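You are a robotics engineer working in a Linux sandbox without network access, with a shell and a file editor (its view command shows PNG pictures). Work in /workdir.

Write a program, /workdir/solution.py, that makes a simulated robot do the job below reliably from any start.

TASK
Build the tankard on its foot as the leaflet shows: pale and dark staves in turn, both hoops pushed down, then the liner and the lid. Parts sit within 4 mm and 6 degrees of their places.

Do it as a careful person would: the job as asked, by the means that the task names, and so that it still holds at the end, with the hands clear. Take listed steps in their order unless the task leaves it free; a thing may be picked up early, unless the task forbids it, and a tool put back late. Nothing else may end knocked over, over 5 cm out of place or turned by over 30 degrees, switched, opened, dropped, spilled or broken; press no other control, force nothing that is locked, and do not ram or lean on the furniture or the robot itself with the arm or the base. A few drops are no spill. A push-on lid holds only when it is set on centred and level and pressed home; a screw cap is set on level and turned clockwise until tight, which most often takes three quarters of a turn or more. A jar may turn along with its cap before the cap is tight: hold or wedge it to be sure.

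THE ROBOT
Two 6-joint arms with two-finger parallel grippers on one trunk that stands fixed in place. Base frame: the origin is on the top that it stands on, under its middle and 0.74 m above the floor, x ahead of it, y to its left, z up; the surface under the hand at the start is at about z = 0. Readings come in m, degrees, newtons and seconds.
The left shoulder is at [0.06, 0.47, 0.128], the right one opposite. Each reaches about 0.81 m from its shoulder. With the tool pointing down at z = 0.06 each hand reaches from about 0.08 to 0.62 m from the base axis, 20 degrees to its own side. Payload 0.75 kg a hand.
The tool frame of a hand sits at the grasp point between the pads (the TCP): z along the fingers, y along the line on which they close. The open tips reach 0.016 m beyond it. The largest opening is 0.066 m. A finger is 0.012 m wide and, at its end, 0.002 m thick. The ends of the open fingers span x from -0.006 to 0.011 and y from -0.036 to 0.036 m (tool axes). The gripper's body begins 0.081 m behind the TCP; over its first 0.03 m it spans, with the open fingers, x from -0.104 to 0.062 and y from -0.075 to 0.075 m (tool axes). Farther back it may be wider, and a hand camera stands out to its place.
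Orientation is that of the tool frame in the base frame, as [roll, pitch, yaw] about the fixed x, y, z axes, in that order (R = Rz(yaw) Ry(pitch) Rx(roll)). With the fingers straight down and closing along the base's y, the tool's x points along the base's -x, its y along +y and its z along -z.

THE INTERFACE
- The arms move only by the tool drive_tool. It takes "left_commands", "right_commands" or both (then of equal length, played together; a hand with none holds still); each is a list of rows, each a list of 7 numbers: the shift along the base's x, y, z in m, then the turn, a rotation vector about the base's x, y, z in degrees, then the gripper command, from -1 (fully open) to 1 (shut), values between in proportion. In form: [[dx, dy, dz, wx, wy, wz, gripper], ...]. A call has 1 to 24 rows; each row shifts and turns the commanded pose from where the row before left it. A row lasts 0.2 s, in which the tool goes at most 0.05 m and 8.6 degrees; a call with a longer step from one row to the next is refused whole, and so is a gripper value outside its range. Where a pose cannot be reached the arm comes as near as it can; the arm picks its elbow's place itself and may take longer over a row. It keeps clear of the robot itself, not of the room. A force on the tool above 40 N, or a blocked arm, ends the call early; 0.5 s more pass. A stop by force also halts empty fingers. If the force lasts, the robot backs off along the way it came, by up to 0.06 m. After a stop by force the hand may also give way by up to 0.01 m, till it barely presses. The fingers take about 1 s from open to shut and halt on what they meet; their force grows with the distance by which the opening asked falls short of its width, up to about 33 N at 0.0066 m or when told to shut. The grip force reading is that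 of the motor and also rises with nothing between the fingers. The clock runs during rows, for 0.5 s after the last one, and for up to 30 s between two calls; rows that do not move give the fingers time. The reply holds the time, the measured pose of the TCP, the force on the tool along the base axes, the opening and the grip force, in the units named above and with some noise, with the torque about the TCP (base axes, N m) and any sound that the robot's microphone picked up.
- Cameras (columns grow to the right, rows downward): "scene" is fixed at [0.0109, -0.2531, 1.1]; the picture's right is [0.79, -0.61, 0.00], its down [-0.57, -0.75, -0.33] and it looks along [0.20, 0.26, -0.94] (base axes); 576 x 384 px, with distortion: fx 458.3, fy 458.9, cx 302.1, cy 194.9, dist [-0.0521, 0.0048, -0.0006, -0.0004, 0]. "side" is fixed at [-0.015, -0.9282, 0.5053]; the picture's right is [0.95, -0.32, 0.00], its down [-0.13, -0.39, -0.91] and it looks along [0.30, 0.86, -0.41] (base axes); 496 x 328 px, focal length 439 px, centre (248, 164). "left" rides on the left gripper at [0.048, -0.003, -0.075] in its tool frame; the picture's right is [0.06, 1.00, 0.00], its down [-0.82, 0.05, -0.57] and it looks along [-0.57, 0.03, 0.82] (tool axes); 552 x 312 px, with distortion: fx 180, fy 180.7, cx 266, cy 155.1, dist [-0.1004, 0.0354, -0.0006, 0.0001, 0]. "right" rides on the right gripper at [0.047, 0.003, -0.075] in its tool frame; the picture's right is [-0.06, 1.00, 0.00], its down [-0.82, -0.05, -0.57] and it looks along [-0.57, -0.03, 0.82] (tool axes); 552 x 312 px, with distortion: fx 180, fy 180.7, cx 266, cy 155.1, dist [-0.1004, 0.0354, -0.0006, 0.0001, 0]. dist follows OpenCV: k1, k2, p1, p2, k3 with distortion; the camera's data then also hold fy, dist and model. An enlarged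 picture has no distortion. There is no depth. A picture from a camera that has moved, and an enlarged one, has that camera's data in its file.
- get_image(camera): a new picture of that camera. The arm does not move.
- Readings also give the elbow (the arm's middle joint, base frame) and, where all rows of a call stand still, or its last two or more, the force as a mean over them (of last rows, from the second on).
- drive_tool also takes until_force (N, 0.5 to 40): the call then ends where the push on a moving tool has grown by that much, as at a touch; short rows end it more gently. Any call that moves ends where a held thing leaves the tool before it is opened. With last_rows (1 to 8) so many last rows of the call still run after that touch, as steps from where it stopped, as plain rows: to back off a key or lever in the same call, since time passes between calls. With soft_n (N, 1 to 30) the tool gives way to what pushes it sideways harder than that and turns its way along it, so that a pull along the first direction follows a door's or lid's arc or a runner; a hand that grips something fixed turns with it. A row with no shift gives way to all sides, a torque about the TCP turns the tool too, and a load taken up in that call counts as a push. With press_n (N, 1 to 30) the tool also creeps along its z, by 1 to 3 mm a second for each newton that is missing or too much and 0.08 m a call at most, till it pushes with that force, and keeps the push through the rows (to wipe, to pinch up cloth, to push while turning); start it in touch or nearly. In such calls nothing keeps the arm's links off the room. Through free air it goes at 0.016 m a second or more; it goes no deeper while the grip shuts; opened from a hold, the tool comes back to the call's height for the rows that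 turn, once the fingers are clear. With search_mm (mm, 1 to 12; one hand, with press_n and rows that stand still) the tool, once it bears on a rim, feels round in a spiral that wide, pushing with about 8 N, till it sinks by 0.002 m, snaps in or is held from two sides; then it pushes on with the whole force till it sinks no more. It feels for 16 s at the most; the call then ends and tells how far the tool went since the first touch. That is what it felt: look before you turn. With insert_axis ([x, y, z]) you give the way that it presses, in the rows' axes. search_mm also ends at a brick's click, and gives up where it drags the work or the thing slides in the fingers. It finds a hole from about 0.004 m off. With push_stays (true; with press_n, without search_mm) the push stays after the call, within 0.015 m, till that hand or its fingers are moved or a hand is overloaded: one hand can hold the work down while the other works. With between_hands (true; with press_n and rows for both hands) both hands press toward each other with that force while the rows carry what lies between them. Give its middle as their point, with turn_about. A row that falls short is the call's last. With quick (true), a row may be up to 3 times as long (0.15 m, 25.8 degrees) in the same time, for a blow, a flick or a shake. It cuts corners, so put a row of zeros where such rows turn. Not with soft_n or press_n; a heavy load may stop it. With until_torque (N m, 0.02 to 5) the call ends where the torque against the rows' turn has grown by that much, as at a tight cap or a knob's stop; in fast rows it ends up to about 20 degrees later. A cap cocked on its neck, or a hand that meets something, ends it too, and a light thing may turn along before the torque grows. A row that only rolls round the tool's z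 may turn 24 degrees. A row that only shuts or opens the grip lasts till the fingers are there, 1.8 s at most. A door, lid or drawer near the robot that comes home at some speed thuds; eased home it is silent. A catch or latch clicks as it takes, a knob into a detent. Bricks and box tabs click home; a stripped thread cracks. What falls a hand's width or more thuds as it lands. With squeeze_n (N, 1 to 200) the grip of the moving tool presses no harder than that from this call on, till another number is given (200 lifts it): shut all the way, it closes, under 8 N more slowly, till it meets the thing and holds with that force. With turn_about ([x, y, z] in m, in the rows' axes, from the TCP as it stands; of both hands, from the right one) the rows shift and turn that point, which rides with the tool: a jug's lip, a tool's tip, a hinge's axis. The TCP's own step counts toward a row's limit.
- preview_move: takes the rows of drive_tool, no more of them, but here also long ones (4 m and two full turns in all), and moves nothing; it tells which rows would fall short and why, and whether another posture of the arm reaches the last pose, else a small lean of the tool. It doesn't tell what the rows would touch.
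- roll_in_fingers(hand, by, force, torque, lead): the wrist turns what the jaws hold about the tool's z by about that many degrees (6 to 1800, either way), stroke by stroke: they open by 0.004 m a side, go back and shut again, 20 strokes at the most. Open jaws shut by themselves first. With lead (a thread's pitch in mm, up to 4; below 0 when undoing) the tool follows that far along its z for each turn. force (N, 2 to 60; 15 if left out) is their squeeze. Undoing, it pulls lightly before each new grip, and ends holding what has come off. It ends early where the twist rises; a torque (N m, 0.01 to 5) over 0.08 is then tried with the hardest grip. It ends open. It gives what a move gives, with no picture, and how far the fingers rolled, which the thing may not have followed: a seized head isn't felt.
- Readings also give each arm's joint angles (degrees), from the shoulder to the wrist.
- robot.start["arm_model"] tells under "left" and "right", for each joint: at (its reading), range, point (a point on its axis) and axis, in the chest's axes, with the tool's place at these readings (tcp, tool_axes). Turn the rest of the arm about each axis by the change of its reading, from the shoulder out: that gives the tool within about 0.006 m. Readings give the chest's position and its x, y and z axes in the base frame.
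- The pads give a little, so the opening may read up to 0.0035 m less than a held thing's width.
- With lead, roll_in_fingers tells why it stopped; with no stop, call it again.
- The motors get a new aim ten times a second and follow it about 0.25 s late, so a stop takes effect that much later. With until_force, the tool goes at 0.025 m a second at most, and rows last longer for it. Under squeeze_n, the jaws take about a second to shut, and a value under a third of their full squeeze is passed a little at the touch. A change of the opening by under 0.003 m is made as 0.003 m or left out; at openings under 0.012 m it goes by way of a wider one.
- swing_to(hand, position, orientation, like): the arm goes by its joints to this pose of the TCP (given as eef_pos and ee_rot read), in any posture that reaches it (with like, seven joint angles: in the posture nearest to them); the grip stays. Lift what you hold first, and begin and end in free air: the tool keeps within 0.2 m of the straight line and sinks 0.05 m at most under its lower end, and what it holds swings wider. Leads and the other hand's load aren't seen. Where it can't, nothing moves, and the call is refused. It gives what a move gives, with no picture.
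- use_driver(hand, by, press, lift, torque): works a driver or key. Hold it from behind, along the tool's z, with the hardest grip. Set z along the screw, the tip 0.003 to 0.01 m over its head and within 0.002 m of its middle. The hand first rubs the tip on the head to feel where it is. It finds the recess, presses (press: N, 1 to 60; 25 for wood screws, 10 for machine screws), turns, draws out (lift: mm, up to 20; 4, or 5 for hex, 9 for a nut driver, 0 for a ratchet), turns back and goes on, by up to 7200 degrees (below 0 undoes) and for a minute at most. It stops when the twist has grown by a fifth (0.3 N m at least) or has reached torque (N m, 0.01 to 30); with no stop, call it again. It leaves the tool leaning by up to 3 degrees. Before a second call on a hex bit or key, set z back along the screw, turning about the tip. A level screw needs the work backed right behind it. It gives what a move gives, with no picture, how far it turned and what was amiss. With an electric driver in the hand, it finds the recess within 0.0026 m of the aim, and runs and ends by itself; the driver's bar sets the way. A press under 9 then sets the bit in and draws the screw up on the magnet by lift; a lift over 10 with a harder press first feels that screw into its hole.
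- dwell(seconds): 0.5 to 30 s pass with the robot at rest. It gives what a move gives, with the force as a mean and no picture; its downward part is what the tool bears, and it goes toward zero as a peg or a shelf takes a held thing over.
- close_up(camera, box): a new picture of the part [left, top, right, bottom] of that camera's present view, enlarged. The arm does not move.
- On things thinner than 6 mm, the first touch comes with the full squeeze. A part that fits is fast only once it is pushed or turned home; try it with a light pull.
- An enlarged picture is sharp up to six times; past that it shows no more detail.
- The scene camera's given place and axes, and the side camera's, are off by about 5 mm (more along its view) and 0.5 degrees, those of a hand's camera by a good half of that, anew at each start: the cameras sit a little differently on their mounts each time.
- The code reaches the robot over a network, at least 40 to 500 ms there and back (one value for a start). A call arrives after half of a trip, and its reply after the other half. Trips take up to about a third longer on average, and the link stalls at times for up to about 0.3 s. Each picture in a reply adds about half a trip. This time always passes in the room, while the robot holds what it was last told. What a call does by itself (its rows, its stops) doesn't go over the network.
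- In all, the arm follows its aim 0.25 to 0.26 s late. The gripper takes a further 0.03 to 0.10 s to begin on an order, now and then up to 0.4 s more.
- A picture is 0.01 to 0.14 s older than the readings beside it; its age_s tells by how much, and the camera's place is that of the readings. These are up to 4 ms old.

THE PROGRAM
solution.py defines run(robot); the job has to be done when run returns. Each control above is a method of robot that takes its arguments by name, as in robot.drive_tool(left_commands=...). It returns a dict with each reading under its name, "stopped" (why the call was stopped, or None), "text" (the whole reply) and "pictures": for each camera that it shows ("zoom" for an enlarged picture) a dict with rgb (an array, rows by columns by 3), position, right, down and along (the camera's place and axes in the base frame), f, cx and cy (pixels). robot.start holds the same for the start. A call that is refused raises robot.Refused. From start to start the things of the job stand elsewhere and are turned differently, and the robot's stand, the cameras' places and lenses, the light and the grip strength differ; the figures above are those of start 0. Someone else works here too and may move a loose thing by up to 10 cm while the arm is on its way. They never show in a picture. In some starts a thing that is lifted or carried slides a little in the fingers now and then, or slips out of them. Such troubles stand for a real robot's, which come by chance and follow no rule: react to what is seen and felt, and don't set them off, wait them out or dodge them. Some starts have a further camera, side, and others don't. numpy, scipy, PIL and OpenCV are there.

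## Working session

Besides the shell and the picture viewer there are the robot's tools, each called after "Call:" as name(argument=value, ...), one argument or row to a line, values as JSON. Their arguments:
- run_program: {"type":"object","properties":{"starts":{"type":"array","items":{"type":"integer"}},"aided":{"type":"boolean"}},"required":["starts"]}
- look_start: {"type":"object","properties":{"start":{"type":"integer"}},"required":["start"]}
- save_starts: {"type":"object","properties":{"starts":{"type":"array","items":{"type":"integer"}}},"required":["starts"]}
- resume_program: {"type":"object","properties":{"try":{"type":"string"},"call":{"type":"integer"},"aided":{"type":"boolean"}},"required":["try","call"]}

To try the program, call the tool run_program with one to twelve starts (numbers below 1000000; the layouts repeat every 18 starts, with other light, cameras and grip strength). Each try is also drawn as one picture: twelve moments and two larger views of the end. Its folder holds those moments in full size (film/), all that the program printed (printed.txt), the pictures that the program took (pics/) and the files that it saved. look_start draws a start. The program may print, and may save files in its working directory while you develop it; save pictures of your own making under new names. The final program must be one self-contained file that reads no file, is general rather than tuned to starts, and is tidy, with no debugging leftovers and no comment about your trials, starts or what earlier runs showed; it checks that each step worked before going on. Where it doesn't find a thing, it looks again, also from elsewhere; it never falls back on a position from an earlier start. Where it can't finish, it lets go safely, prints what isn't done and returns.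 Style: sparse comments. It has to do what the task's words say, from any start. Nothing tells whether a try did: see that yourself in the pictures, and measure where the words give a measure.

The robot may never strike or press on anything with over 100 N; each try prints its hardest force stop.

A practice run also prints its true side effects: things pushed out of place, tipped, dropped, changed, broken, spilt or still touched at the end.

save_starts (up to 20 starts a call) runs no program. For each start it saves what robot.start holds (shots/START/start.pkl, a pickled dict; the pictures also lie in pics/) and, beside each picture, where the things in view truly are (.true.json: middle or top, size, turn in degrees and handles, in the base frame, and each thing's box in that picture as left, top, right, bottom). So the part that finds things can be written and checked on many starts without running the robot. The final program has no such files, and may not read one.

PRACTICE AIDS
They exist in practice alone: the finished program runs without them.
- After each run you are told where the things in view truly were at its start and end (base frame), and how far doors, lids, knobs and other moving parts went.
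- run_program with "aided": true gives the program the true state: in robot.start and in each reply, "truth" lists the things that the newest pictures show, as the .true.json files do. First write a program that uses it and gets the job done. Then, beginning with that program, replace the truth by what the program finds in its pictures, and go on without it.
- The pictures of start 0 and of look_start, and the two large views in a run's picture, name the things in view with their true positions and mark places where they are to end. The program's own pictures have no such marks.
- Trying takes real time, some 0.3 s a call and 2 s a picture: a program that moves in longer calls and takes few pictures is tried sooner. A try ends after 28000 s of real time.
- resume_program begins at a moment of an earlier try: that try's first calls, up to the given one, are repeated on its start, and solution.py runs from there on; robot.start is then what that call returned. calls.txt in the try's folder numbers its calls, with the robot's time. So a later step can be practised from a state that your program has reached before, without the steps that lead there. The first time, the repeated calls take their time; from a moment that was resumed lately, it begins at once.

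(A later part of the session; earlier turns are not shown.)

Call:
run_program(
  starts=[0],
  aided=true,
)

```text
start 0: the program ran to its end; ended at 5 s after 17 calls; force stops 0; side effects: none; picture: runs/002_start0/film.png
truly, at the start (base frame, m): pale stave middle [0.212, 0.105, 0.067], turned -180.0 degrees; pale stave middle [0.257, 0.105, 0.067], turned -180.0 degrees; pale stave middle [0.302, 0.105, 0.067], turned -180.0 degrees; pale stave middle [0.347, 0.105, 0.067], turned -180.0 degrees; pale stave middle [0.392, 0.105, 0.067], turned -180.0 degrees; pale stave middle [0.437, 0.105, 0.067], turned -180.0 degrees; dark stave middle [0.213, -0.184, 0.067], turned 0.0 degrees; dark stave middle [0.258, -0.184, 0.067], turned 0.0 degrees; dark stave middle [0.303, -0.184, 0.067], turned 0.0 degrees; dark stave middle [0.348, -0.184, 0.067], turned 0.0 degrees; dark stave middle [0.393, -0.184, 0.067], turned 0.0 degrees; dark stave middle [0.438, -0.184, 0.067], turned 0.0 degrees; plain hoop middle [0.119, 0.286, 0.008], turned 166.0 degrees; handle hoop middle [0.339, -0.383, 0.016], turned -160.0 degrees; steel liner middle [0.329, 0.244, 0.064], turned 71.0 degrees; tankard lid middle [0.498, -0.362, 0.022], turned -164.0 degrees
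truly, at the end (base frame, m): pale stave middle [0.212, 0.105, 0.067], turned -180.0 degrees; pale stave middle [0.257, 0.105, 0.067], turned -180.0 degrees; pale stave middle [0.302, 0.105, 0.067], turned -180.0 degrees; pale stave middle [0.347, 0.105, 0.067], turned -180.0 degrees; pale stave middle [0.392, 0.105, 0.067], turned -180.0 degrees; pale stave middle [0.437, 0.105, 0.067], turned -180.0 degrees; dark stave middle [0.213, -0.184, 0.067], turned 0.0 degrees; dark stave middle [0.258, -0.184, 0.067], turned 0.0 degrees; dark stave middle [0.303, -0.184, 0.067], turned 0.0 degrees; dark stave middle [0.348, -0.184, 0.067], turned 0.0 degrees; dark stave middle [0.393, -0.184, 0.067], turned 0.0 degrees; dark stave middle [0.438, -0.184, 0.067], turned 0.0 degrees; plain hoop middle [0.119, 0.286, 0.008], turned 166.0 degrees; handle hoop middle [0.339, -0.383, 0.016], turned -160.0 degrees; steel liner middle [0.329, 0.244, 0.064], turned 71.0 degrees; tankard lid middle [0.498, -0.362, 0.022], turned -164.0 degrees
y([ 0.7932, -0.609 ,  0.    ]), 'down': array([-0.5745, -0.7483, -0.3316]), 'along': array([ 0.2019,  0.263 , -0.9434]), 'f': 2658.6, 'cx': -569.9, 'cy': 1029.6, 'age_s': 0.133}
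(384, 576, 3) {'position': array([ 0.0109, -0.2531,  1.1   ]), 'right': array([ 0.7932, -0.609 ,  0.    ]), 'down': array([-0.5745, -0.7483, -0.3316]), 'along': array([ 0.2019,  0.263 , -0.9434]), 'f': 2650.4, 'cx': -802.9, 'cy': 853.2, 'age_s': 0.107}
(384, 576, 3) {'position': array([ 0.0109, -0.2531,  1.1   ]), 'right': array([ 0.7932, -0.609 ,  0.    ]), 'down': array([-0.5745, -0.7483, -0.3316]), 'along': array([ 0.2019,  0.263 , -0.9434]), 'f': 2645.8, 'cx': -917.7, 'cy': 560.1, 'age_s': 0.125}
(384, 576, 3) {'position': array([ 0.0109, -0.2531,  1.1   ]), 'right': array([ 0.7932, -0.609 ,  0.    ]), 'down': array([-0.5745, -0.7483, -0.3316]), 'along': array([ 0.2019,  0.263 , -0.9434]), 'f': 2715.4, 'cx': -224.3, 'cy': 744.8, 'age_s': 0.132}
(384, 576, 3) {'position': array([ 0.0109, -0.2531,  1.1   ]), 'right': array([ 0.7932, -0.609 ,  0.    ]), 'down': array([-0.5745, -0.7483, -0.3316]), 'along': array([ 0.2019,  0.263 , -0.9434]), 'f': 2704.6, 'cx': -460.4, 'cy': 506.0, 'age_s': 0.116}
(384, 576, 3) {'position': array([ 0.0109, -0.2531,  1.1   ]), 'right': array([ 0.7932, -0.609 ,  0.    ]), 'down': array([-0.5745, -0.7483, -0.3316]), 'along': array([ 0.2019,  0.263 , -0.9434]), 'f': 2687.9, 'cx': -694.2, 'cy': 268.0, 'age_s': 0.117}
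(384, 576, 3) {'position': array([ 0.0109, -0.2531,  1.1   ]), 'right': array([ 0.7932, -0.609 ,  0.    ]), 'down': array([-0.5745, -0.7483, -0.3316]), 'along': array([ 0.2019,  0.263 , -0.9434]), 'f': 2743.6, 'cx': 12.4, 'cy': 149.3, 'age_s': 0.134}
(384, 576, 3) {'position': array([ 0.0109, -0.2531,  1.1   ]), 'right': array([ 0.7932, -0.609 ,  0.    ]), 'down': array([-0.5745, -0.7483, -0.3316]), 'along': array([ 0.2019,  0.263 , -0.9434]), 'f': 2746.1, 'cx': 252.5, 'cy': 388.9, 'age_s': 0.112}
(384, 576, 3) {'position': array([ 0.0109, -0.2531,  1.1   ]), 'right': array([ 0.7932, -0.609 ,  0.    ]), 'down': array([-0.5745, -0.7483, -0.3316]), 'along': array([ 0.2019,  0.263 , -0.9434]), 'f': 2728.9, 'cx': -166.4, 'cy': -149.3, 'age_s': 0.129}
(384, 576, 3) {'position': array([ 0.0109, -0.2531,  1.1   ]), 'right': array([ 0.7932, -0.609 ,  0.    ]), 'down': array([-0.5745, -0.7483, -0.3316]), 'along': array([ 0.2019,  0.263 , -0.9434]), 'f': 2146.6, 'cx': -403.5, 'cy': -305.7, 'age_s': 0.136}
4.68 times; it has an f, cx and cy of its own
```

```bash
cd /workdir; ls runs/002_start0 runs/002_start0/pics; head -c 5000 runs/002_start0/printed.txt | cut -c1-600; cat runs/002_start0/calls.txt; cat > mont.py <<'EOF'
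import sys
from PIL import Image
out=sys.argv[1]; n=int(sys.argv[2]); fs=sys.argv[3:]
ims=[Image.open(f).convert('RGB') for f in fs]
w=max(i.width for i in ims);h=max(i.height for i in ims)
W=Image.new('RGB',(w*n,h*((len(ims)+n-1)//n)))
for k,i in enumerate(ims): W.paste(i,(w*(k%n),h*(k//n)))
W.save(out)
EOF
python3 mont.py v/a.png 3 $(ls runs/002_start0/pics/*zoom*.png | head -9);python3 mont.py v/b.png 3 $(ls runs/002_start0/pics/*zoom*.png | tail -6)
```

```text
runs/002_start0:
calls.txt
film
film.png
pics
printed.txt
solution.py

runs/002_start0/pics:
000_left.json
000_left.png
000_right.json
000_right.png
000_scene.json
000_scene.png
000_side.json
000_side.png
002_scene.json
002_scene.png
003_zoom.json
003_zoom.png
004_zoom.json
004_zoom.png
005_zoom.json
005_zoom.png
006_zoom.json
006_zoom.png
007_zoom.json
007_zoom.png
008_zoom.json
008_zoom.png
009_zoom.json
009_zoom.png
010_zoom.json
010_zoom.png
011_zoom.json
011_zoom.png
012_zoom.json
012_zoom.png
013_zoom.json
013_zoom.png
014_zoom.json
014_zoom.png
015_zoom.json
015_zoom.png
016_zoom.json
016_zoom.png
017_zoom.json
017_zoom.png
['Refused', 'start']
[{'name': 'pale stave', 'centre': [0.212, 0.105, 0.067], 'size': [0.024, 0.013, 0.125], 'yaw': -180.0, 'tilt': 0, 'foot_top_z': [0.004, 0.129]}, {'name': 'pale stave', 'centre': [0.257, 0.105, 0.067], 'size': [0.024, 0.013, 0.125], 'yaw': -180.0, 'tilt': 0, 'foot_top_z': [0.004, 0.129]}, {'name': 'pale stave', 'centre': [0.302, 0.105, 0.067], 'size': [0.024, 0.013, 0.125], 'yaw': -180.0, 'tilt': 0, 'foot_top_z': [0.004, 0.129]}, {'name': 'pale stave', 'centre': [0.347, 0.105, 0.067], 'size': [0.024, 0.013, 0.125], 'yaw': -180.0, 'tilt': 0, 'foot_top_z': [0.004, 0.129]}, {'name': 'pale stave', 
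t: 2.2
left_eef_pos: [0.2625, 0.3378, 0.2989]
left_ee_rot: [179.9, -0.2, 179.8]
left_contact_force: [9.0, -5.9, 5.3]
left_moment: [-0.13, -0.32, 0.05]
left_grip_width: 0.066
left_finger_force: 0.1
left_joint angles: [33.1, -20.5, 0.0, 97.3, 0.0, 103.6, 32.9]
left_elbow: [0.0191, 0.4971, 0.4301]
right_eef_pos: [0.2392, -0.4005, 0.3439]
right_ee_rot: [180.0, -0.4, -179.8]
right_contact_force: [7.0, 3.4, 6.6]
right_moment: [0.06, -0.35, -0.03]
right_grip_width: 0.066
right_finger_force: 0.0
right_joint angles: [21.0, -26.6, 0.0, 92.9, 0.2, 114.2, 20.8]
right_elbow: [-0.016, -0.4991, 0.4232]
left joints allow a turn about the tool's z of: [200.0, -140.0]
right joints allow a turn about the tool's z of: [150.0, -190.0]
chest position: [-0.0001, 0.0001, 0.1283]
chest axes: [[1.0, 0.0, 0.0], [0.0, 1.0, 0.0], [0.0, 0.0, 1.0]]
['stopped', 'text', 't', 'left_eef_pos', 'left_ee_rot', 'left_contact_force', 'left_moment', 'left_grip_width', 'left_finger_force', 'left_joint angles', 'left_elbow', 'right_eef_pos', 'right_ee_rot', 'right_contact_force', 'right_moment', 'right_grip_width', 'right_finger_force', 'right_joint angles', 'right_elbow', "left joints allow a turn about the tool's z of", "right joints allow a turn about the tool's z of", 'chest position', 'chest axes', 'truth', 'pictures'] []
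taken
['stopped', 'text', 'taken', 'truth', 'pictures'] ['scene']
(384, 576, 3) {'position': array([ 0.0109, -0.2531,  1.1   ]), 'right': array([ 0.7932, -0.609 ,  0.    ]), 'down': array([-0.5745, -0.7483, -0.3316]), 'along': array([ 0.2019,  0.263 , -0.9434]), 'f': 1310.4, 'cx': -187.6, 'cy': 540.9, 'age_s': 0.116}
(384, 576, 3) {'position': array([ 0.0109, -0.2531,  1.1   ]), 'right': array([ 0.7932, -0.609 ,  0.    ]), 'down': array([-0.5745, -0.7483, -0.3316]), 'along': array([ 0.2019,  0.263 , -0.9434]), 'f': 2658.6, 'cx': -569.9, 'cy': 1029.6, 'age_s': 0.133}
(384, 576, 3) {'position': array([ 0.0109, -0.2531,  1.1   ]), 'right': array([ 0.7932, -0.609 ,  0.    ]), 'down': array([-0.5745, -0.7483, -0.3316]), 'along': array([ 0.2019,  0.263 , -0.9434]), 'f': 2650.4, 'cx': -802.9, 'cy': 853.2, 'age_s': 0.107}
(384, 576, 3) {'position': array([ 0.0109, -0.2531,  1.1   ]), 'right': array([ 0.7932, -0.609 ,  0.    ]), 'down': array([-0.5745, -0.7483, -0.3316]), 'along': array([ 0.2019,  0.263 , -0.9434]), 'f': 2645.8, 'cx': -917.7, 'cy': 560.1, 'age_s': 0.125}
(384, 576, 3) {'position': array([ 0.0109, -0.2531,  1.1   ]), 'right': array([ 0.7932, -0.609 ,  0.    ]), 'down': array([-0.5745, -0.7483, -0.3316]), 'along': array([ 0.2019,  0.263 , -0.9434]), 'f': 2715.4, 'cx': -224.3, 'cy': 744.8, 'age_s': 0.132}
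(384, 576, 3) {'position': array([ 0.0109, -0.2531,
1 2.2 s drive_tool
2 2.3 s get_image
3 2.4 s close_up
4 2.6 s close_up
5 2.7 s close_up
6 2.9 s close_up
7 3.0 s close_up
8 3.2 s close_up
9 3.5 s close_up
10 3.6 s close_up
11 3.8 s close_up
12 4.0 s close_up
13 4.1 s close_up
14 4.3 s close_up
15 4.4 s close_up
16 4.5 s close_up
17 4.7 s close_up
```

View /workdir/v/a.png

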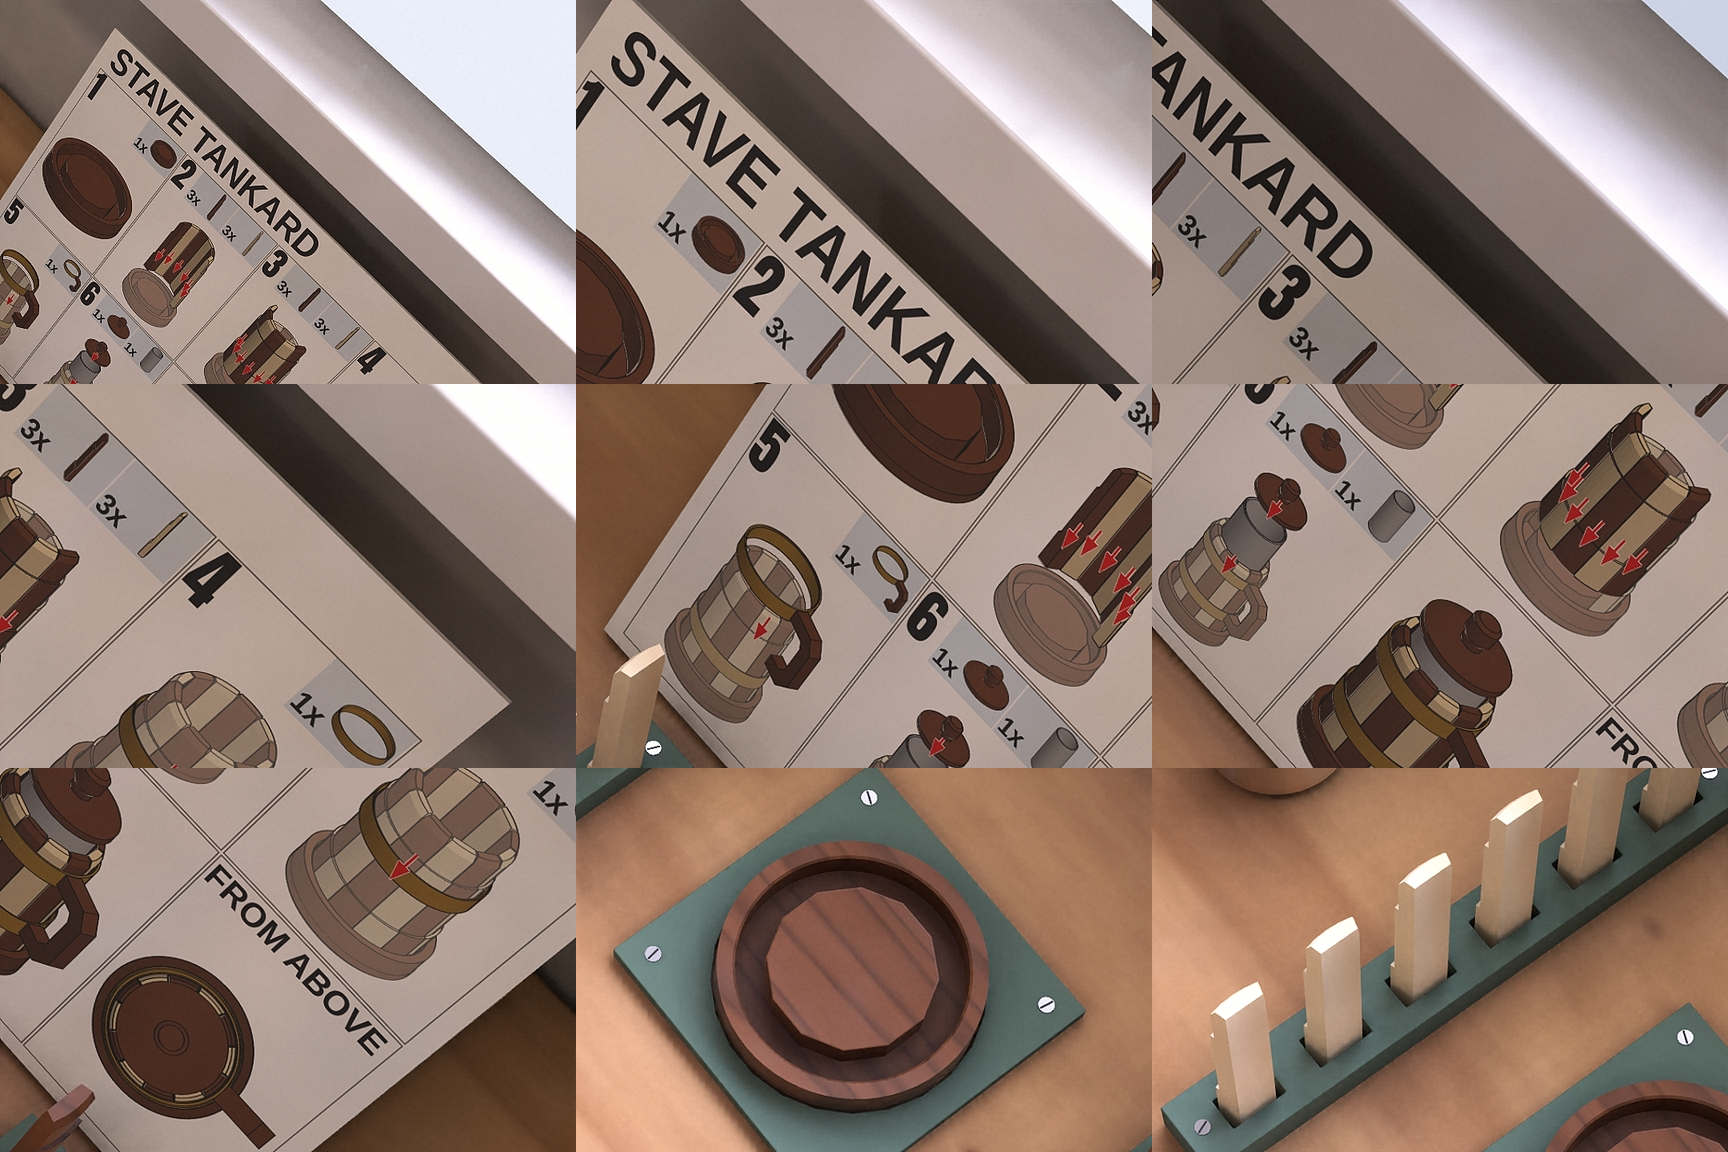

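View /workdir/v/b.png

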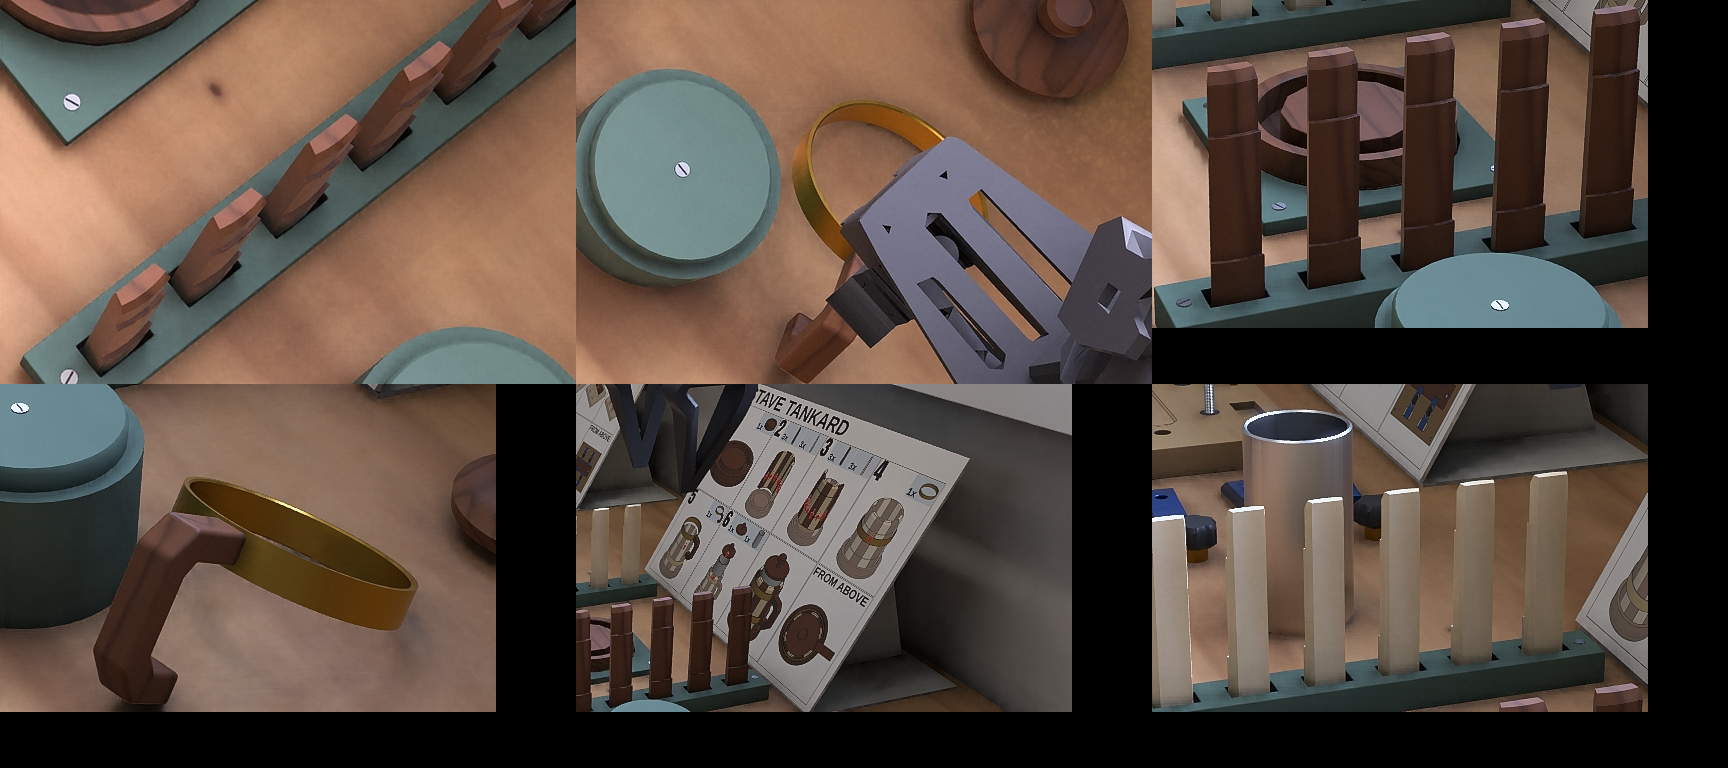

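View /workdir/runs/002_start0/film.png

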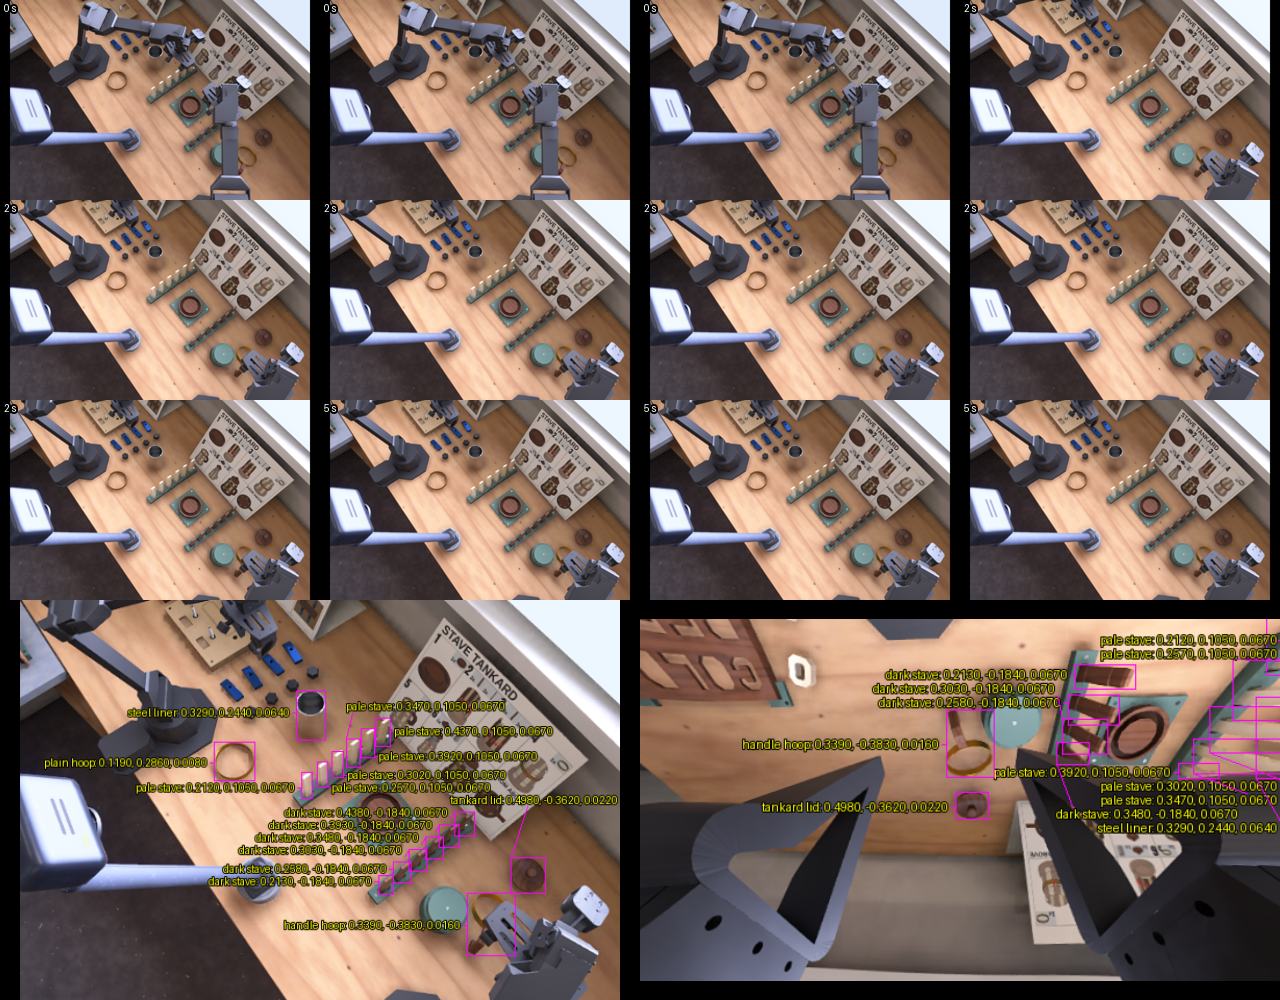

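```bash
cd /workdir; ls runs/002_start0/film; python3 -c "
from PIL import Image
import glob
for f in sorted(glob.glob('runs/002_start0/film/*.png'))[:3]+['runs/002_start0/film.png']: print(f,Image.open(f).size)"; python3 -c "
import pickle
for s in range(18):
    st=pickle.load(open(f'shots/{s}/start.pkl','rb'))
    print(s,[st['arm_model'][h]['point'][1] for h in ('left','right')], st['pictures']['side']['position'], st['pictures']['side']['f'], st['pictures']['scene']['rgb'].shape, st['pictures']['side']['rgb'].shape, st['pictures']['left']['dist'],st['pictures']['left']['cx'],st['pictures']['left']['cy'])
"
```

```text
00_0s.png
01_0s.png
02_0s.png
03_2s.png
04_2s.png
05_2s.png
06_2s.png
07_2s.png
08_2s.png
09_5s.png
10_5s.png
11_5s.png
runs/002_start0/film/00_0s.png (640, 400)
runs/002_start0/film/01_0s.png (640, 400)
runs/002_start0/film/02_0s.png (640, 400)
runs/002_start0/film.png (1280, 1000)
0 [[0.06, 0.47, 0.0], [0.06, -0.47, 0.0]] [-0.015  -0.9282  0.5053] 439.2 (384, 576, 3) (328, 496, 3) [-1.004e-01  3.540e-02 -6.000e-04  1.000e-04  0.000e+00] 266.0 155.1
1 [[0.06, 0.47, 0.0], [0.06, -0.47, 0.0]] [-0.2843  0.546   0.3939] 450.6 (384, 576, 3) (328, 496, 3) [-1.004e-01  3.540e-02 -6.000e-04  1.000e-04  0.000e+00] 266.0 155.1
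2 [[0.06, 0.47, 0.0], [0.06, -0.47, 0.0]] [0.1082 0.8366 0.3724] 450.6 (384, 576, 3) (328, 496, 3) [-1.004e-01  3.540e-02 -6.000e-04  1.000e-04  0.000e+00] 266.0 155.1
3 [[0.06, 0.47, 0.0], [0.06, -0.47, 0.0]] [ 0.1002 -0.9049  0.4258] 433.2 (384, 576, 3) (328, 496, 3) [-1.004e-01  3.540e-02 -6.000e-04  1.000e-04  0.000e+00] 266.0 155.1
4 [[0.06, 0.47, 0.0], [0.06, -0.47, 0.0]] [-0.3431  0.5601  0.5416] 415.6 (384, 576, 3) (328, 496, 3) [-1.004e-01  3.540e-02 -6.000e-04  1.000e-04  0.000e+00] 266.0 155.1
5 [[0.06, 0.47, 0.0], [0.06, -0.47, 0.0]] [0.1591 0.7598 0.4822] 428.3 (384, 576, 3) (328, 496, 3) [-1.004e-01  3.540e-02 -6.000e-04  1.000e-04  0.000e+00] 266.0 155.1
6 [[0.06, 0.47, 0.0], [0.06, -0.47, 0.0]] [0.5626 1.0936 0.3951] 450.6 (384, 576, 3) (328, 496, 3) [-1.004e-01  3.540e-02 -6.000e-04  1.000e-04  0.000e+00] 266.0 155.1
7 [[0.06, 0.47, 0.0], [0.06, -0.47, 0.0]] [0.1041 0.8699 0.3163] 450.6 (384, 576, 3) (328, 496, 3) [-1.004e-01  3.540e-02 -6.000e-04  1.000e-04  0.000e+00] 266.0 155.1
8 [[0.06, 0.47, 0.0], [0.06, -0.47, 0.0]] [ 0.2132 -0.8417  0.3444] 450.6 (384, 576, 3) (328, 496, 3) [-1.004e-01  3.540e-02 -6.000e-04  1.000e-04  0.000e+00] 266.0 155.1
9 [[0.06, 0.47, 0.0], [0.06, -0.47, 0.0]] [-0.3573  0.6091  0.428 ] 450.6 (384, 576, 3) (328, 496, 3) [-1.004e-01  3.540e-02 -6.000e-04  1.000e-04  0.000e+00] 266.0 155.1
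10 [[0.06, 0.47, 0.0], [0.06, -0.47, 0.0]] [0.0347 1.1029 0.6165] 450.6 (384, 576, 3) (328, 496, 3) [-1.004e-01  3.540e-02 -6.000e-04  1.000e-04  0.000e+00] 266.0 155.1
11 [[0.06, 0.47, 0.0], [0.06, -0.47, 0.0]] [-0.3486  0.5443  0.4954] 450.6 (384, 576, 3) (328, 496, 3) [-1.004e-01  3.540e-02 -6.000e-04  1.000e-04  0.000e+00] 266.0 155.1
12 [[0.06, 0.47, 0.0], [0.06, -0.47, 0.0]] [ 0.0721 -0.8842  0.3411] 450.6 (384, 576, 3) (328, 496, 3) [-1.004e-01  3.540e-02 -6.000e-04  1.000e-04  0.000e+00] 266.0 155.1
13 [[0.06, 0.47, 0.0], [0.06, -0.47, 0.0]] [-0.437   0.6053  0.394 ] 450.6 (384, 576, 3) (328, 496, 3) [-1.004e-01  3.540e-02 -6.000e-04  1.000e-04  0.000e+00] 266.0 155.1
14 [[0.06, 0.47, 0.0], [0.06, -0.47, 0.0]] [-0.1775 -1.5783  0.7558] 450.6 (384, 576, 3) (328, 496, 3) [-1.004e-01  3.540e-02 -6.000e-04  1.000e-04  0.000e+00] 266.0 155.1
15 [[0.06, 0.47, 0.0], [0.06, -0.47, 0.0]] [-0.57   -0.8278  0.5752] 450.6 (384, 576, 3) (328, 496, 3) [-1.004e-01  3.540e-02 -6.000e-04  1.000e-04  0.000e+00] 266.0 155.1
16 [[0.06, 0.47, 0.0], [0.06, -0.47, 0.0]] [-0.609   0.9502  0.491 ] 450.6 (384, 576, 3) (328, 496, 3) [-1.004e-01  3.540e-02 -6.000e-04  1.000e-04  0.000e+00] 266.0 155.1
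17 [[0.06, 0.47, 0.0], [0.06, -0.47, 0.0]] [-0.0764  1.1016  0.5518] 450.6 (384, 576, 3) (328, 496, 3) [-1.004e-01  3.540e-02 -6.000e-04  1.000e-04  0.000e+00] 266.0 155.1
```

```bash
cd /workdir; cat > solution.py <<'EOF'
import numpy as np
def run(robot):
    r=robot.drive_tool(left_commands=[[-0.01,0.03,0.01,0,0,0,-1]]*8,right_commands=[[-0.01,-0.035,0.01,0,0,0,-1]]*8)
    r=robot.get_image(camera='scene')
    for y in (0,55,):
        for x in (255,340,425):
            r=robot.close_up(camera='scene',box=[x,y,x+96,y+64])
    for b in ([285,130,393,202],[150,30,246,94],[400,150,500,240]):
        r=robot.close_up(camera='scene',box=b)
EOF
python3 -c "
from PIL import Image
Image.open('shots/3/pics/000_scene.png').resize((1152,768)).save('v/a.png')"
```

```text
(no output)
```

Call:
run_program(
  starts=[8],
)

```text
start 8: the program ran to its end; ended at 6 s after 11 calls; force stops 0; side effects: none; picture: runs/003_start8/film.png
truly, at the start (base frame, m): pale stave middle [0.262, 0.155, 0.067], turned -180.0 degrees; pale stave middle [0.307, 0.155, 0.067], turned -180.0 degrees; pale stave middle [0.352, 0.155, 0.067], turned -180.0 degrees; pale stave middle [0.397, 0.155, 0.067], turned -180.0 degrees; pale stave middle [0.442, 0.155, 0.067], turned -180.0 degrees; pale stave middle [0.487, 0.155, 0.067], turned -180.0 degrees; dark stave middle [0.263, -0.134, 0.067], turned 0.0 degrees; dark stave middle [0.308, -0.134, 0.067], turned 0.0 degrees; dark stave middle [0.353, -0.134, 0.067], turned 0.0 degrees; dark stave middle [0.398, -0.134, 0.067], turned 0.0 degrees; dark stave middle [0.443, -0.134, 0.067], turned 0.0 degrees; dark stave middle [0.488, -0.134, 0.067], turned 0.0 degrees; plain hoop middle [0.341, 0.265, 0.008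], turned -67.0 degrees; handle hoop middle [0.315, -0.252, 0.041], turned -180.0 degrees; steel liner middle [0.535, 0.325, 0.064], turned 128.0 degrees; tankard lid middle [0.481, -0.279, 0.022], turned -97.0 degrees
truly, at the end (base frame, m): pale stave middle [0.262, 0.155, 0.067], turned -180.0 degrees; pale stave middle [0.307, 0.155, 0.067], turned -180.0 degrees; pale stave middle [0.352, 0.155, 0.067], turned -180.0 degrees; pale stave middle [0.397, 0.155, 0.067], turned -180.0 degrees; pale stave middle [0.442, 0.155, 0.067], turned -180.0 degrees; pale stave middle [0.487, 0.155, 0.067], turned -180.0 degrees; dark stave middle [0.263, -0.134, 0.067], turned 0.0 degrees; dark stave middle [0.308, -0.134, 0.067], turned 0.0 degrees; dark stave middle [0.353, -0.134, 0.067], turned 0.0 degrees; dark stave middle [0.398, -0.134, 0.067], turned 0.0 degrees; dark stave middle [0.443, -0.134, 0.067], turned 0.0 degrees; dark stave middle [0.488, -0.134, 0.067], turned 0.0 degrees; plain hoop middle [0.341, 0.265, 0.008], turned -67.0 degrees; handle hoop middle [0.315, -0.252, 0.041], turned -180.0 degrees; steel liner middle [0.535, 0.325, 0.064], turned 128.0 degrees; tankard lid middle [0.481, -0.279, 0.022], turned -97.0 degrees
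```

```bash
cd /workdir; python3 mont.py v/a.png 3 $(ls runs/003_start8/pics/*zoom*.png | head -9)
```

```text
(no output)
```

View /workdir/v/a.png

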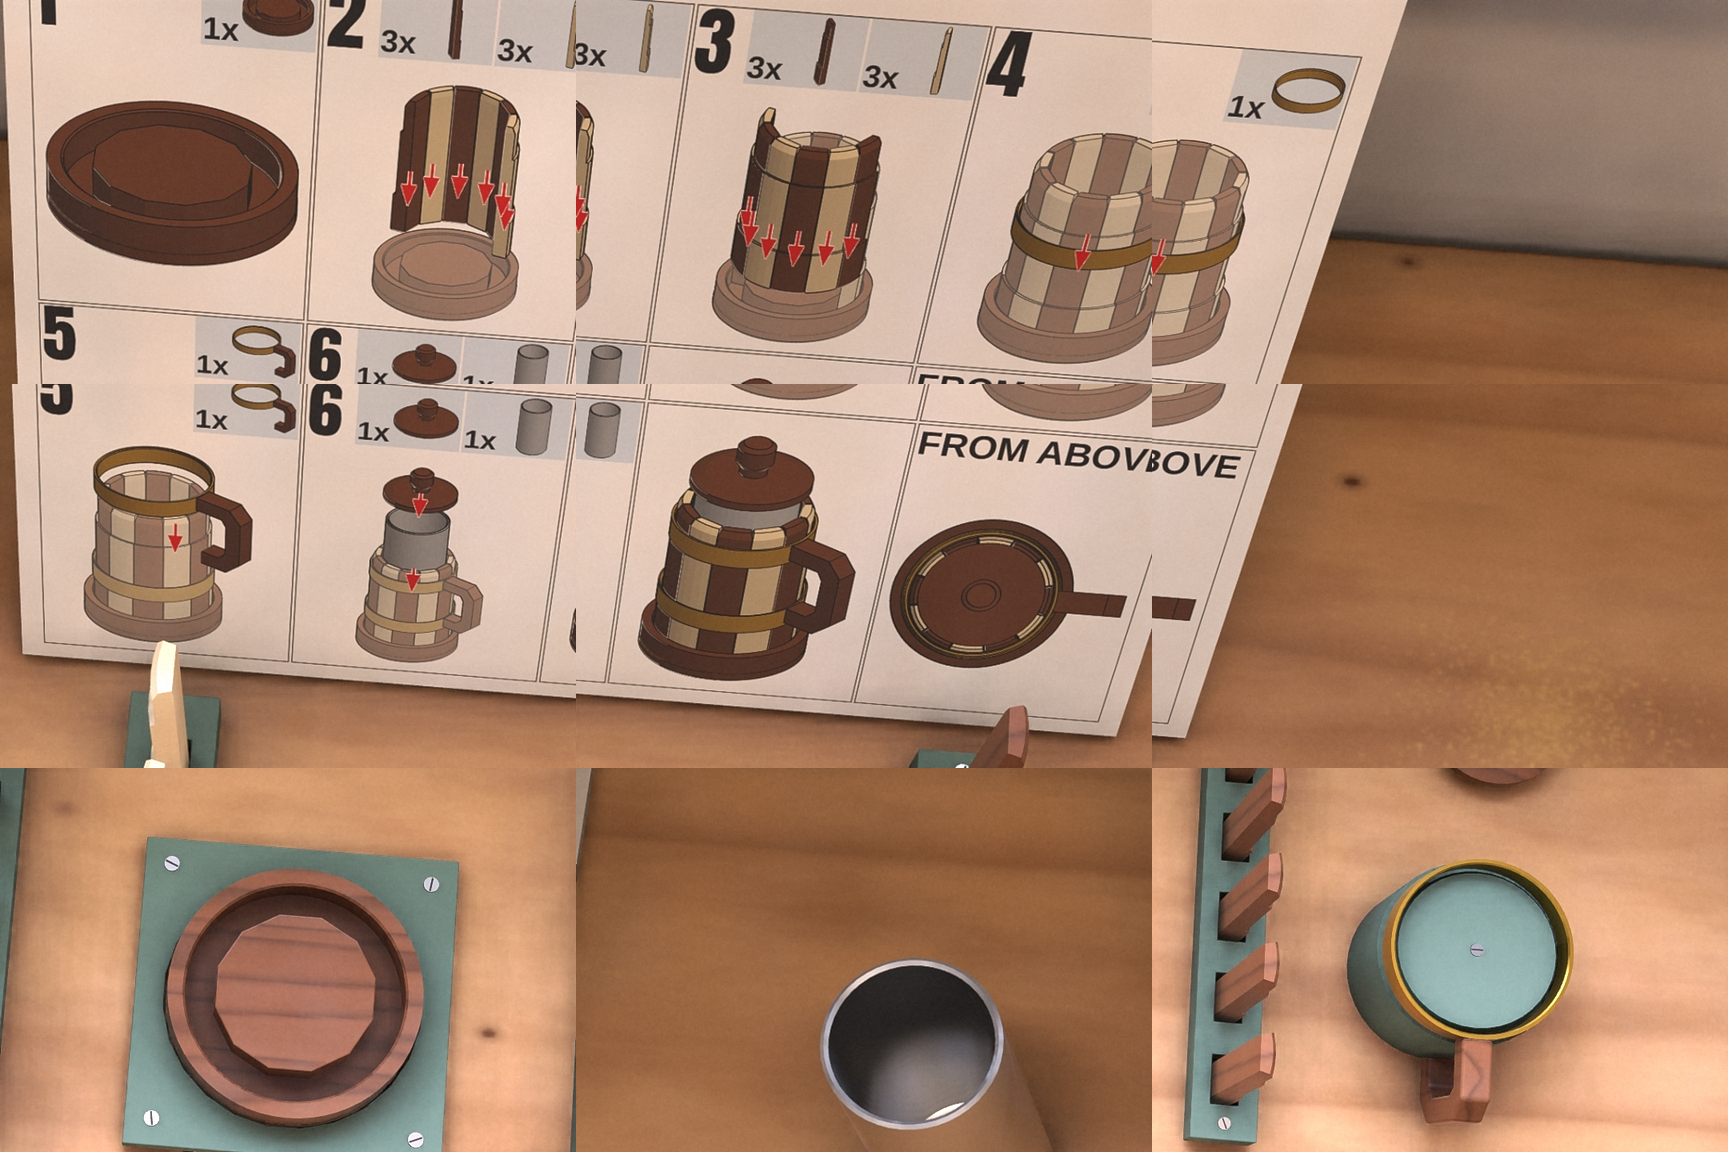

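```bash
cd /workdir
cat > solution.py <<'EOF'
import numpy as np, pickle
from scipy.spatial.transform import Rotation as Ro
def pose(r,h):
    return np.array(r[h+'_eef_pos']),Ro.from_euler('xyz',r[h+'_ee_rot'],degrees=True)
def run(robot):
    np.set_printoptions(precision=2,suppress=True,linewidth=200)
    r=robot.start
    r=robot.drive_tool(left_commands=[[-0.01,0.03,0.0,0,0,0,-1]]*8,right_commands=[[0,0.005,-0.008,0,0,0,-1]]*8)
    h='right'
    p0,R0=pose(r,h); cmd=np.zeros(3)
    def go(rows,tag='',**k):
        nonlocal cmd
        r=robot.drive_tool(right_commands=[list(x)+[0,0,0,-1] for x in rows],**k)
        cmd=cmd+np.sum(rows,0)
        p,R=pose(r,h)
        print(tag,'t',r['t'],'cmd',cmd*1e3,'got',(p-p0)*1e3,'rot',(R*R0.inv()).as_rotvec(degrees=True),'F',r[h+'_contact_force'],r[h+'_joint angles'])
    for i in range(3): go([[0,0,0]]*3,'still')
    for ax in range(3):
        for s,n in ((1,8),(-1,16),(1,8)):
            for i in range(n):
                d=np.zeros(3); d[ax]=s*0.001
                go([d],f'ax{ax}')
    for i in range(3): go([[0,0,0]]*3,'still')
    for d in ([0.03,0,0],[-0.03,0,0],[0,0.03,0],[0,-0.03,0],[0,0,0.03],[0,0,-0.03]):
        go([np.array(d)/3]*3,'big'); go([[0,0,0]]*3,'still');go([[0,0,0]]*10,'still')
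EOF
```

```text
(no output)
```

Call:
run_program(
  starts=[16],
)

```text
start 16: the program ran to its end; ended at 115 s after 121 calls; force stops 0; side effects: none; picture: runs/004_start16/film.png
truly, at the start (base frame, m): pale stave middle [0.162, 0.105, 0.067], turned -180.0 degrees; pale stave middle [0.207, 0.105, 0.067], turned -180.0 degrees; pale stave middle [0.252, 0.105, 0.067], turned -180.0 degrees; pale stave middle [0.297, 0.105, 0.067], turned -180.0 degrees; pale stave middle [0.342, 0.105, 0.067], turned -180.0 degrees; pale stave middle [0.387, 0.105, 0.067], turned -180.0 degrees; dark stave middle [0.163, -0.184, 0.067], turned 0.0 degrees; dark stave middle [0.208, -0.184, 0.067], turned 0.0 degrees; dark stave middle [0.253, -0.184, 0.067], turned 0.0 degrees; dark stave middle [0.298, -0.184, 0.067], turned 0.0 degrees; dark stave middle [0.343, -0.184, 0.067], turned 0.0 degrees; dark stave middle [0.388, -0.184, 0.067], turned 0.0 degrees; plain hoop middle [0.068, 0.288, 0.008], turned 36.0 degrees; handle hoop middle [0.018, -0.224, 0.016], turned -80.0 degrees; steel liner middle [0.457, 0.278, 0.064], turned 2.0 degrees; tankard lid middle [0.366, -0.281, 0.022], turned 99.0 degrees
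truly, at the end (base frame, m): pale stave middle [0.162, 0.105, 0.067], turned -180.0 degrees; pale stave middle [0.207, 0.105, 0.067], turned -180.0 degrees; pale stave middle [0.252, 0.105, 0.067], turned -180.0 degrees; pale stave middle [0.297, 0.105, 0.067], turned -180.0 degrees; pale stave middle [0.342, 0.105, 0.067], turned -180.0 degrees; pale stave middle [0.387, 0.105, 0.067], turned -180.0 degrees; dark stave middle [0.163, -0.184, 0.067], turned 0.0 degrees; dark stave middle [0.208, -0.184, 0.067], turned 0.0 degrees; dark stave middle [0.253, -0.184, 0.067], turned 0.0 degrees; dark stave middle [0.298, -0.184, 0.067], turned 0.0 degrees; dark stave middle [0.343, -0.184, 0.067], turned 0.0 degrees; dark stave middle [0.388, -0.184, 0.067], turned 0.0 degrees; plain hoop middle [0.068, 0.288, 0.008], turned 36.0 degrees; handle hoop middle [0.018, -0.224, 0.016], turned -80.0 degrees; steel liner middle [0.457, 0.278, 0.064], turned 2.0 degrees; tankard lid middle [0.366, -0.281, 0.022], turned 99.0 degrees
-5.0] [53.5, 12.9, 0.0, 77.4, 0.1, 90.3, 53.4]
big t 86.0 cmd [30.  0.  0.] got [27.5  0.2 -5.2] rot [-0.4  0.2  0. ] F [-10.3, -11.6, -7.8] [50.6, 16.1, 0.0, 72.5, 0.0, 91.7, 50.4]
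still t 87.2 cmd [30.  0.  0.] got [28.   0.2 -5.1] rot [-0.4  0.2  0. ] F [-10.2, -10.6, -6.4] [50.5, 16.2, 0.0, 72.5, 0.1, 91.8, 50.4]
still t 89.8 cmd [30.  0.  0.] got [28.3  0.3 -4.9] rot [-0.3  0.2  0. ] F [-8.4, -8.7, -5.1] [50.5, 16.2, 0.0, 72.3, 0.1, 91.8, 50.4]
big t 91.0 cmd [0. 0. 0.] got [  2.4   2.5 -14.2] rot [-1.6   1.1   0.02] F [10.2, 12.9, 5.0] [53.3, 14.3, 0.0, 76.9, 0.1, 90.7, 53.1]
still t 92.2 cmd [0. 0. 0.] got [  2.1   2.4 -14.3] rot [-1.6   1.1   0.02] F [10.3, 12.6, 5.0] [53.4, 14.3, 0.0, 77.0, 0.1, 90.6, 53.2]
still t 94.8 cmd [0. 0. 0.] got [  1.9   2.2 -14.2] rot [-1.5   1.1   0.11] F [8.4, 10.7, 4.3] [53.4, 14.2, 0.0, 77.1, 0.1, 90.6, 53.2]
big t 95.9 cmd [ 0. 30.  0.] got [-0.7 29.  -5.5] rot [-0.4  0.2  0. ] F [-9.5, -13.6, -6.7] [55.7, 17.4, 0.0, 70.6, 0.1, 92.3, 55.6]
still t 97.1 cmd [ 0. 30.  0.] got [-0.6 29.3 -5.3] rot [-0.3  0.2  0. ] F [-7.5, -12.5, -7.2] [55.8, 17.5, 0.0, 70.5, 0.1, 92.3, 55.6]
still t 99.7 cmd [ 0. 30.  0.] got [-0.7 29.8 -5. ] rot [-0.3  0.2  0.1] F [-6.8, -10.5, -5.7] [55.8, 17.5, 0.0, 70.4, 0.1, 92.4, 55.6]
big t 100.9 cmd [0. 0. 0.] got [ -0.3   4.9 -14.3] rot [-1.6   1.1   0.02] F [9.6, 14.8, 5.2] [53.9, 14.4, 0.0, 76.8, 0.1, 90.7, 53.7]
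still t 102.1 cmd [0. 0. 0.] got [ -0.5   4.4 -14.8] rot [-1.6   1.1   0.02] F [9.1, 13.7, 4.5] [53.8, 14.3, 0.0, 77.0, 0.1, 90.6, 53.7]
still t 104.7 cmd [0. 0. 0.] got [ -0.8   4.1 -14.5] rot [-1.6   1.1  -0.08] F [8.6, 12.2, 3.4] [53.8, 14.2, 0.0, 77.1, 0.1, 90.5, 53.7]
big t 105.8 cmd [ 0.  0. 30.] got [-0.3  2.6 13.5] rot [-1.6   1.1  -0.08] F [-2.3, -1.4, -7.2] [53.7, 14.2, 0.0, 71.8, 0.1, 95.9, 53.6]
still t 107.0 cmd [ 0.  0. 30.] got [-0.1  2.8 14.5] rot [-1.5   1.1  -0.09] F [-1.9, -2.5, -7.4] [53.7, 14.2, 0.0, 71.6, 0.1, 96.0, 53.6]
still t 109.6 cmd [ 0.  0. 30.] got [ 0.2  2.9 15.4] rot [-1.4   1.   -0.09] F [-0.3, 0.3, -5.3] [53.6, 14.1, 0.0, 71.5, 0.1, 96.0, 53.6]
big t 110.8 cmd [0. 0. 0.] got [  0.2   2.6 -13.7] rot [-1.6   1.1   0.02] F [10.1, 13.6, 4.4] [53.6, 14.1, 0.0, 77.2, 0.1, 90.7, 53.5]
still t 112.0 cmd [0. 0. 0.] got [  0.1   2.5 -14. ] rot [-1.6   1.1   0.02] F [7.7, 10.7, 3.3] [53.6, 14.0, 0.0, 77.3, 0.1, 90.6, 53.5]
still t 114.6 cmd [0. 0. 0.] got [  0.    2.4 -13.8] rot [-1.5   1.1  -0.09] F [6.5, 9.1, 2.4] [53.6, 14.0, 0.0, 77.3, 0.1, 90.5, 53.5]
```

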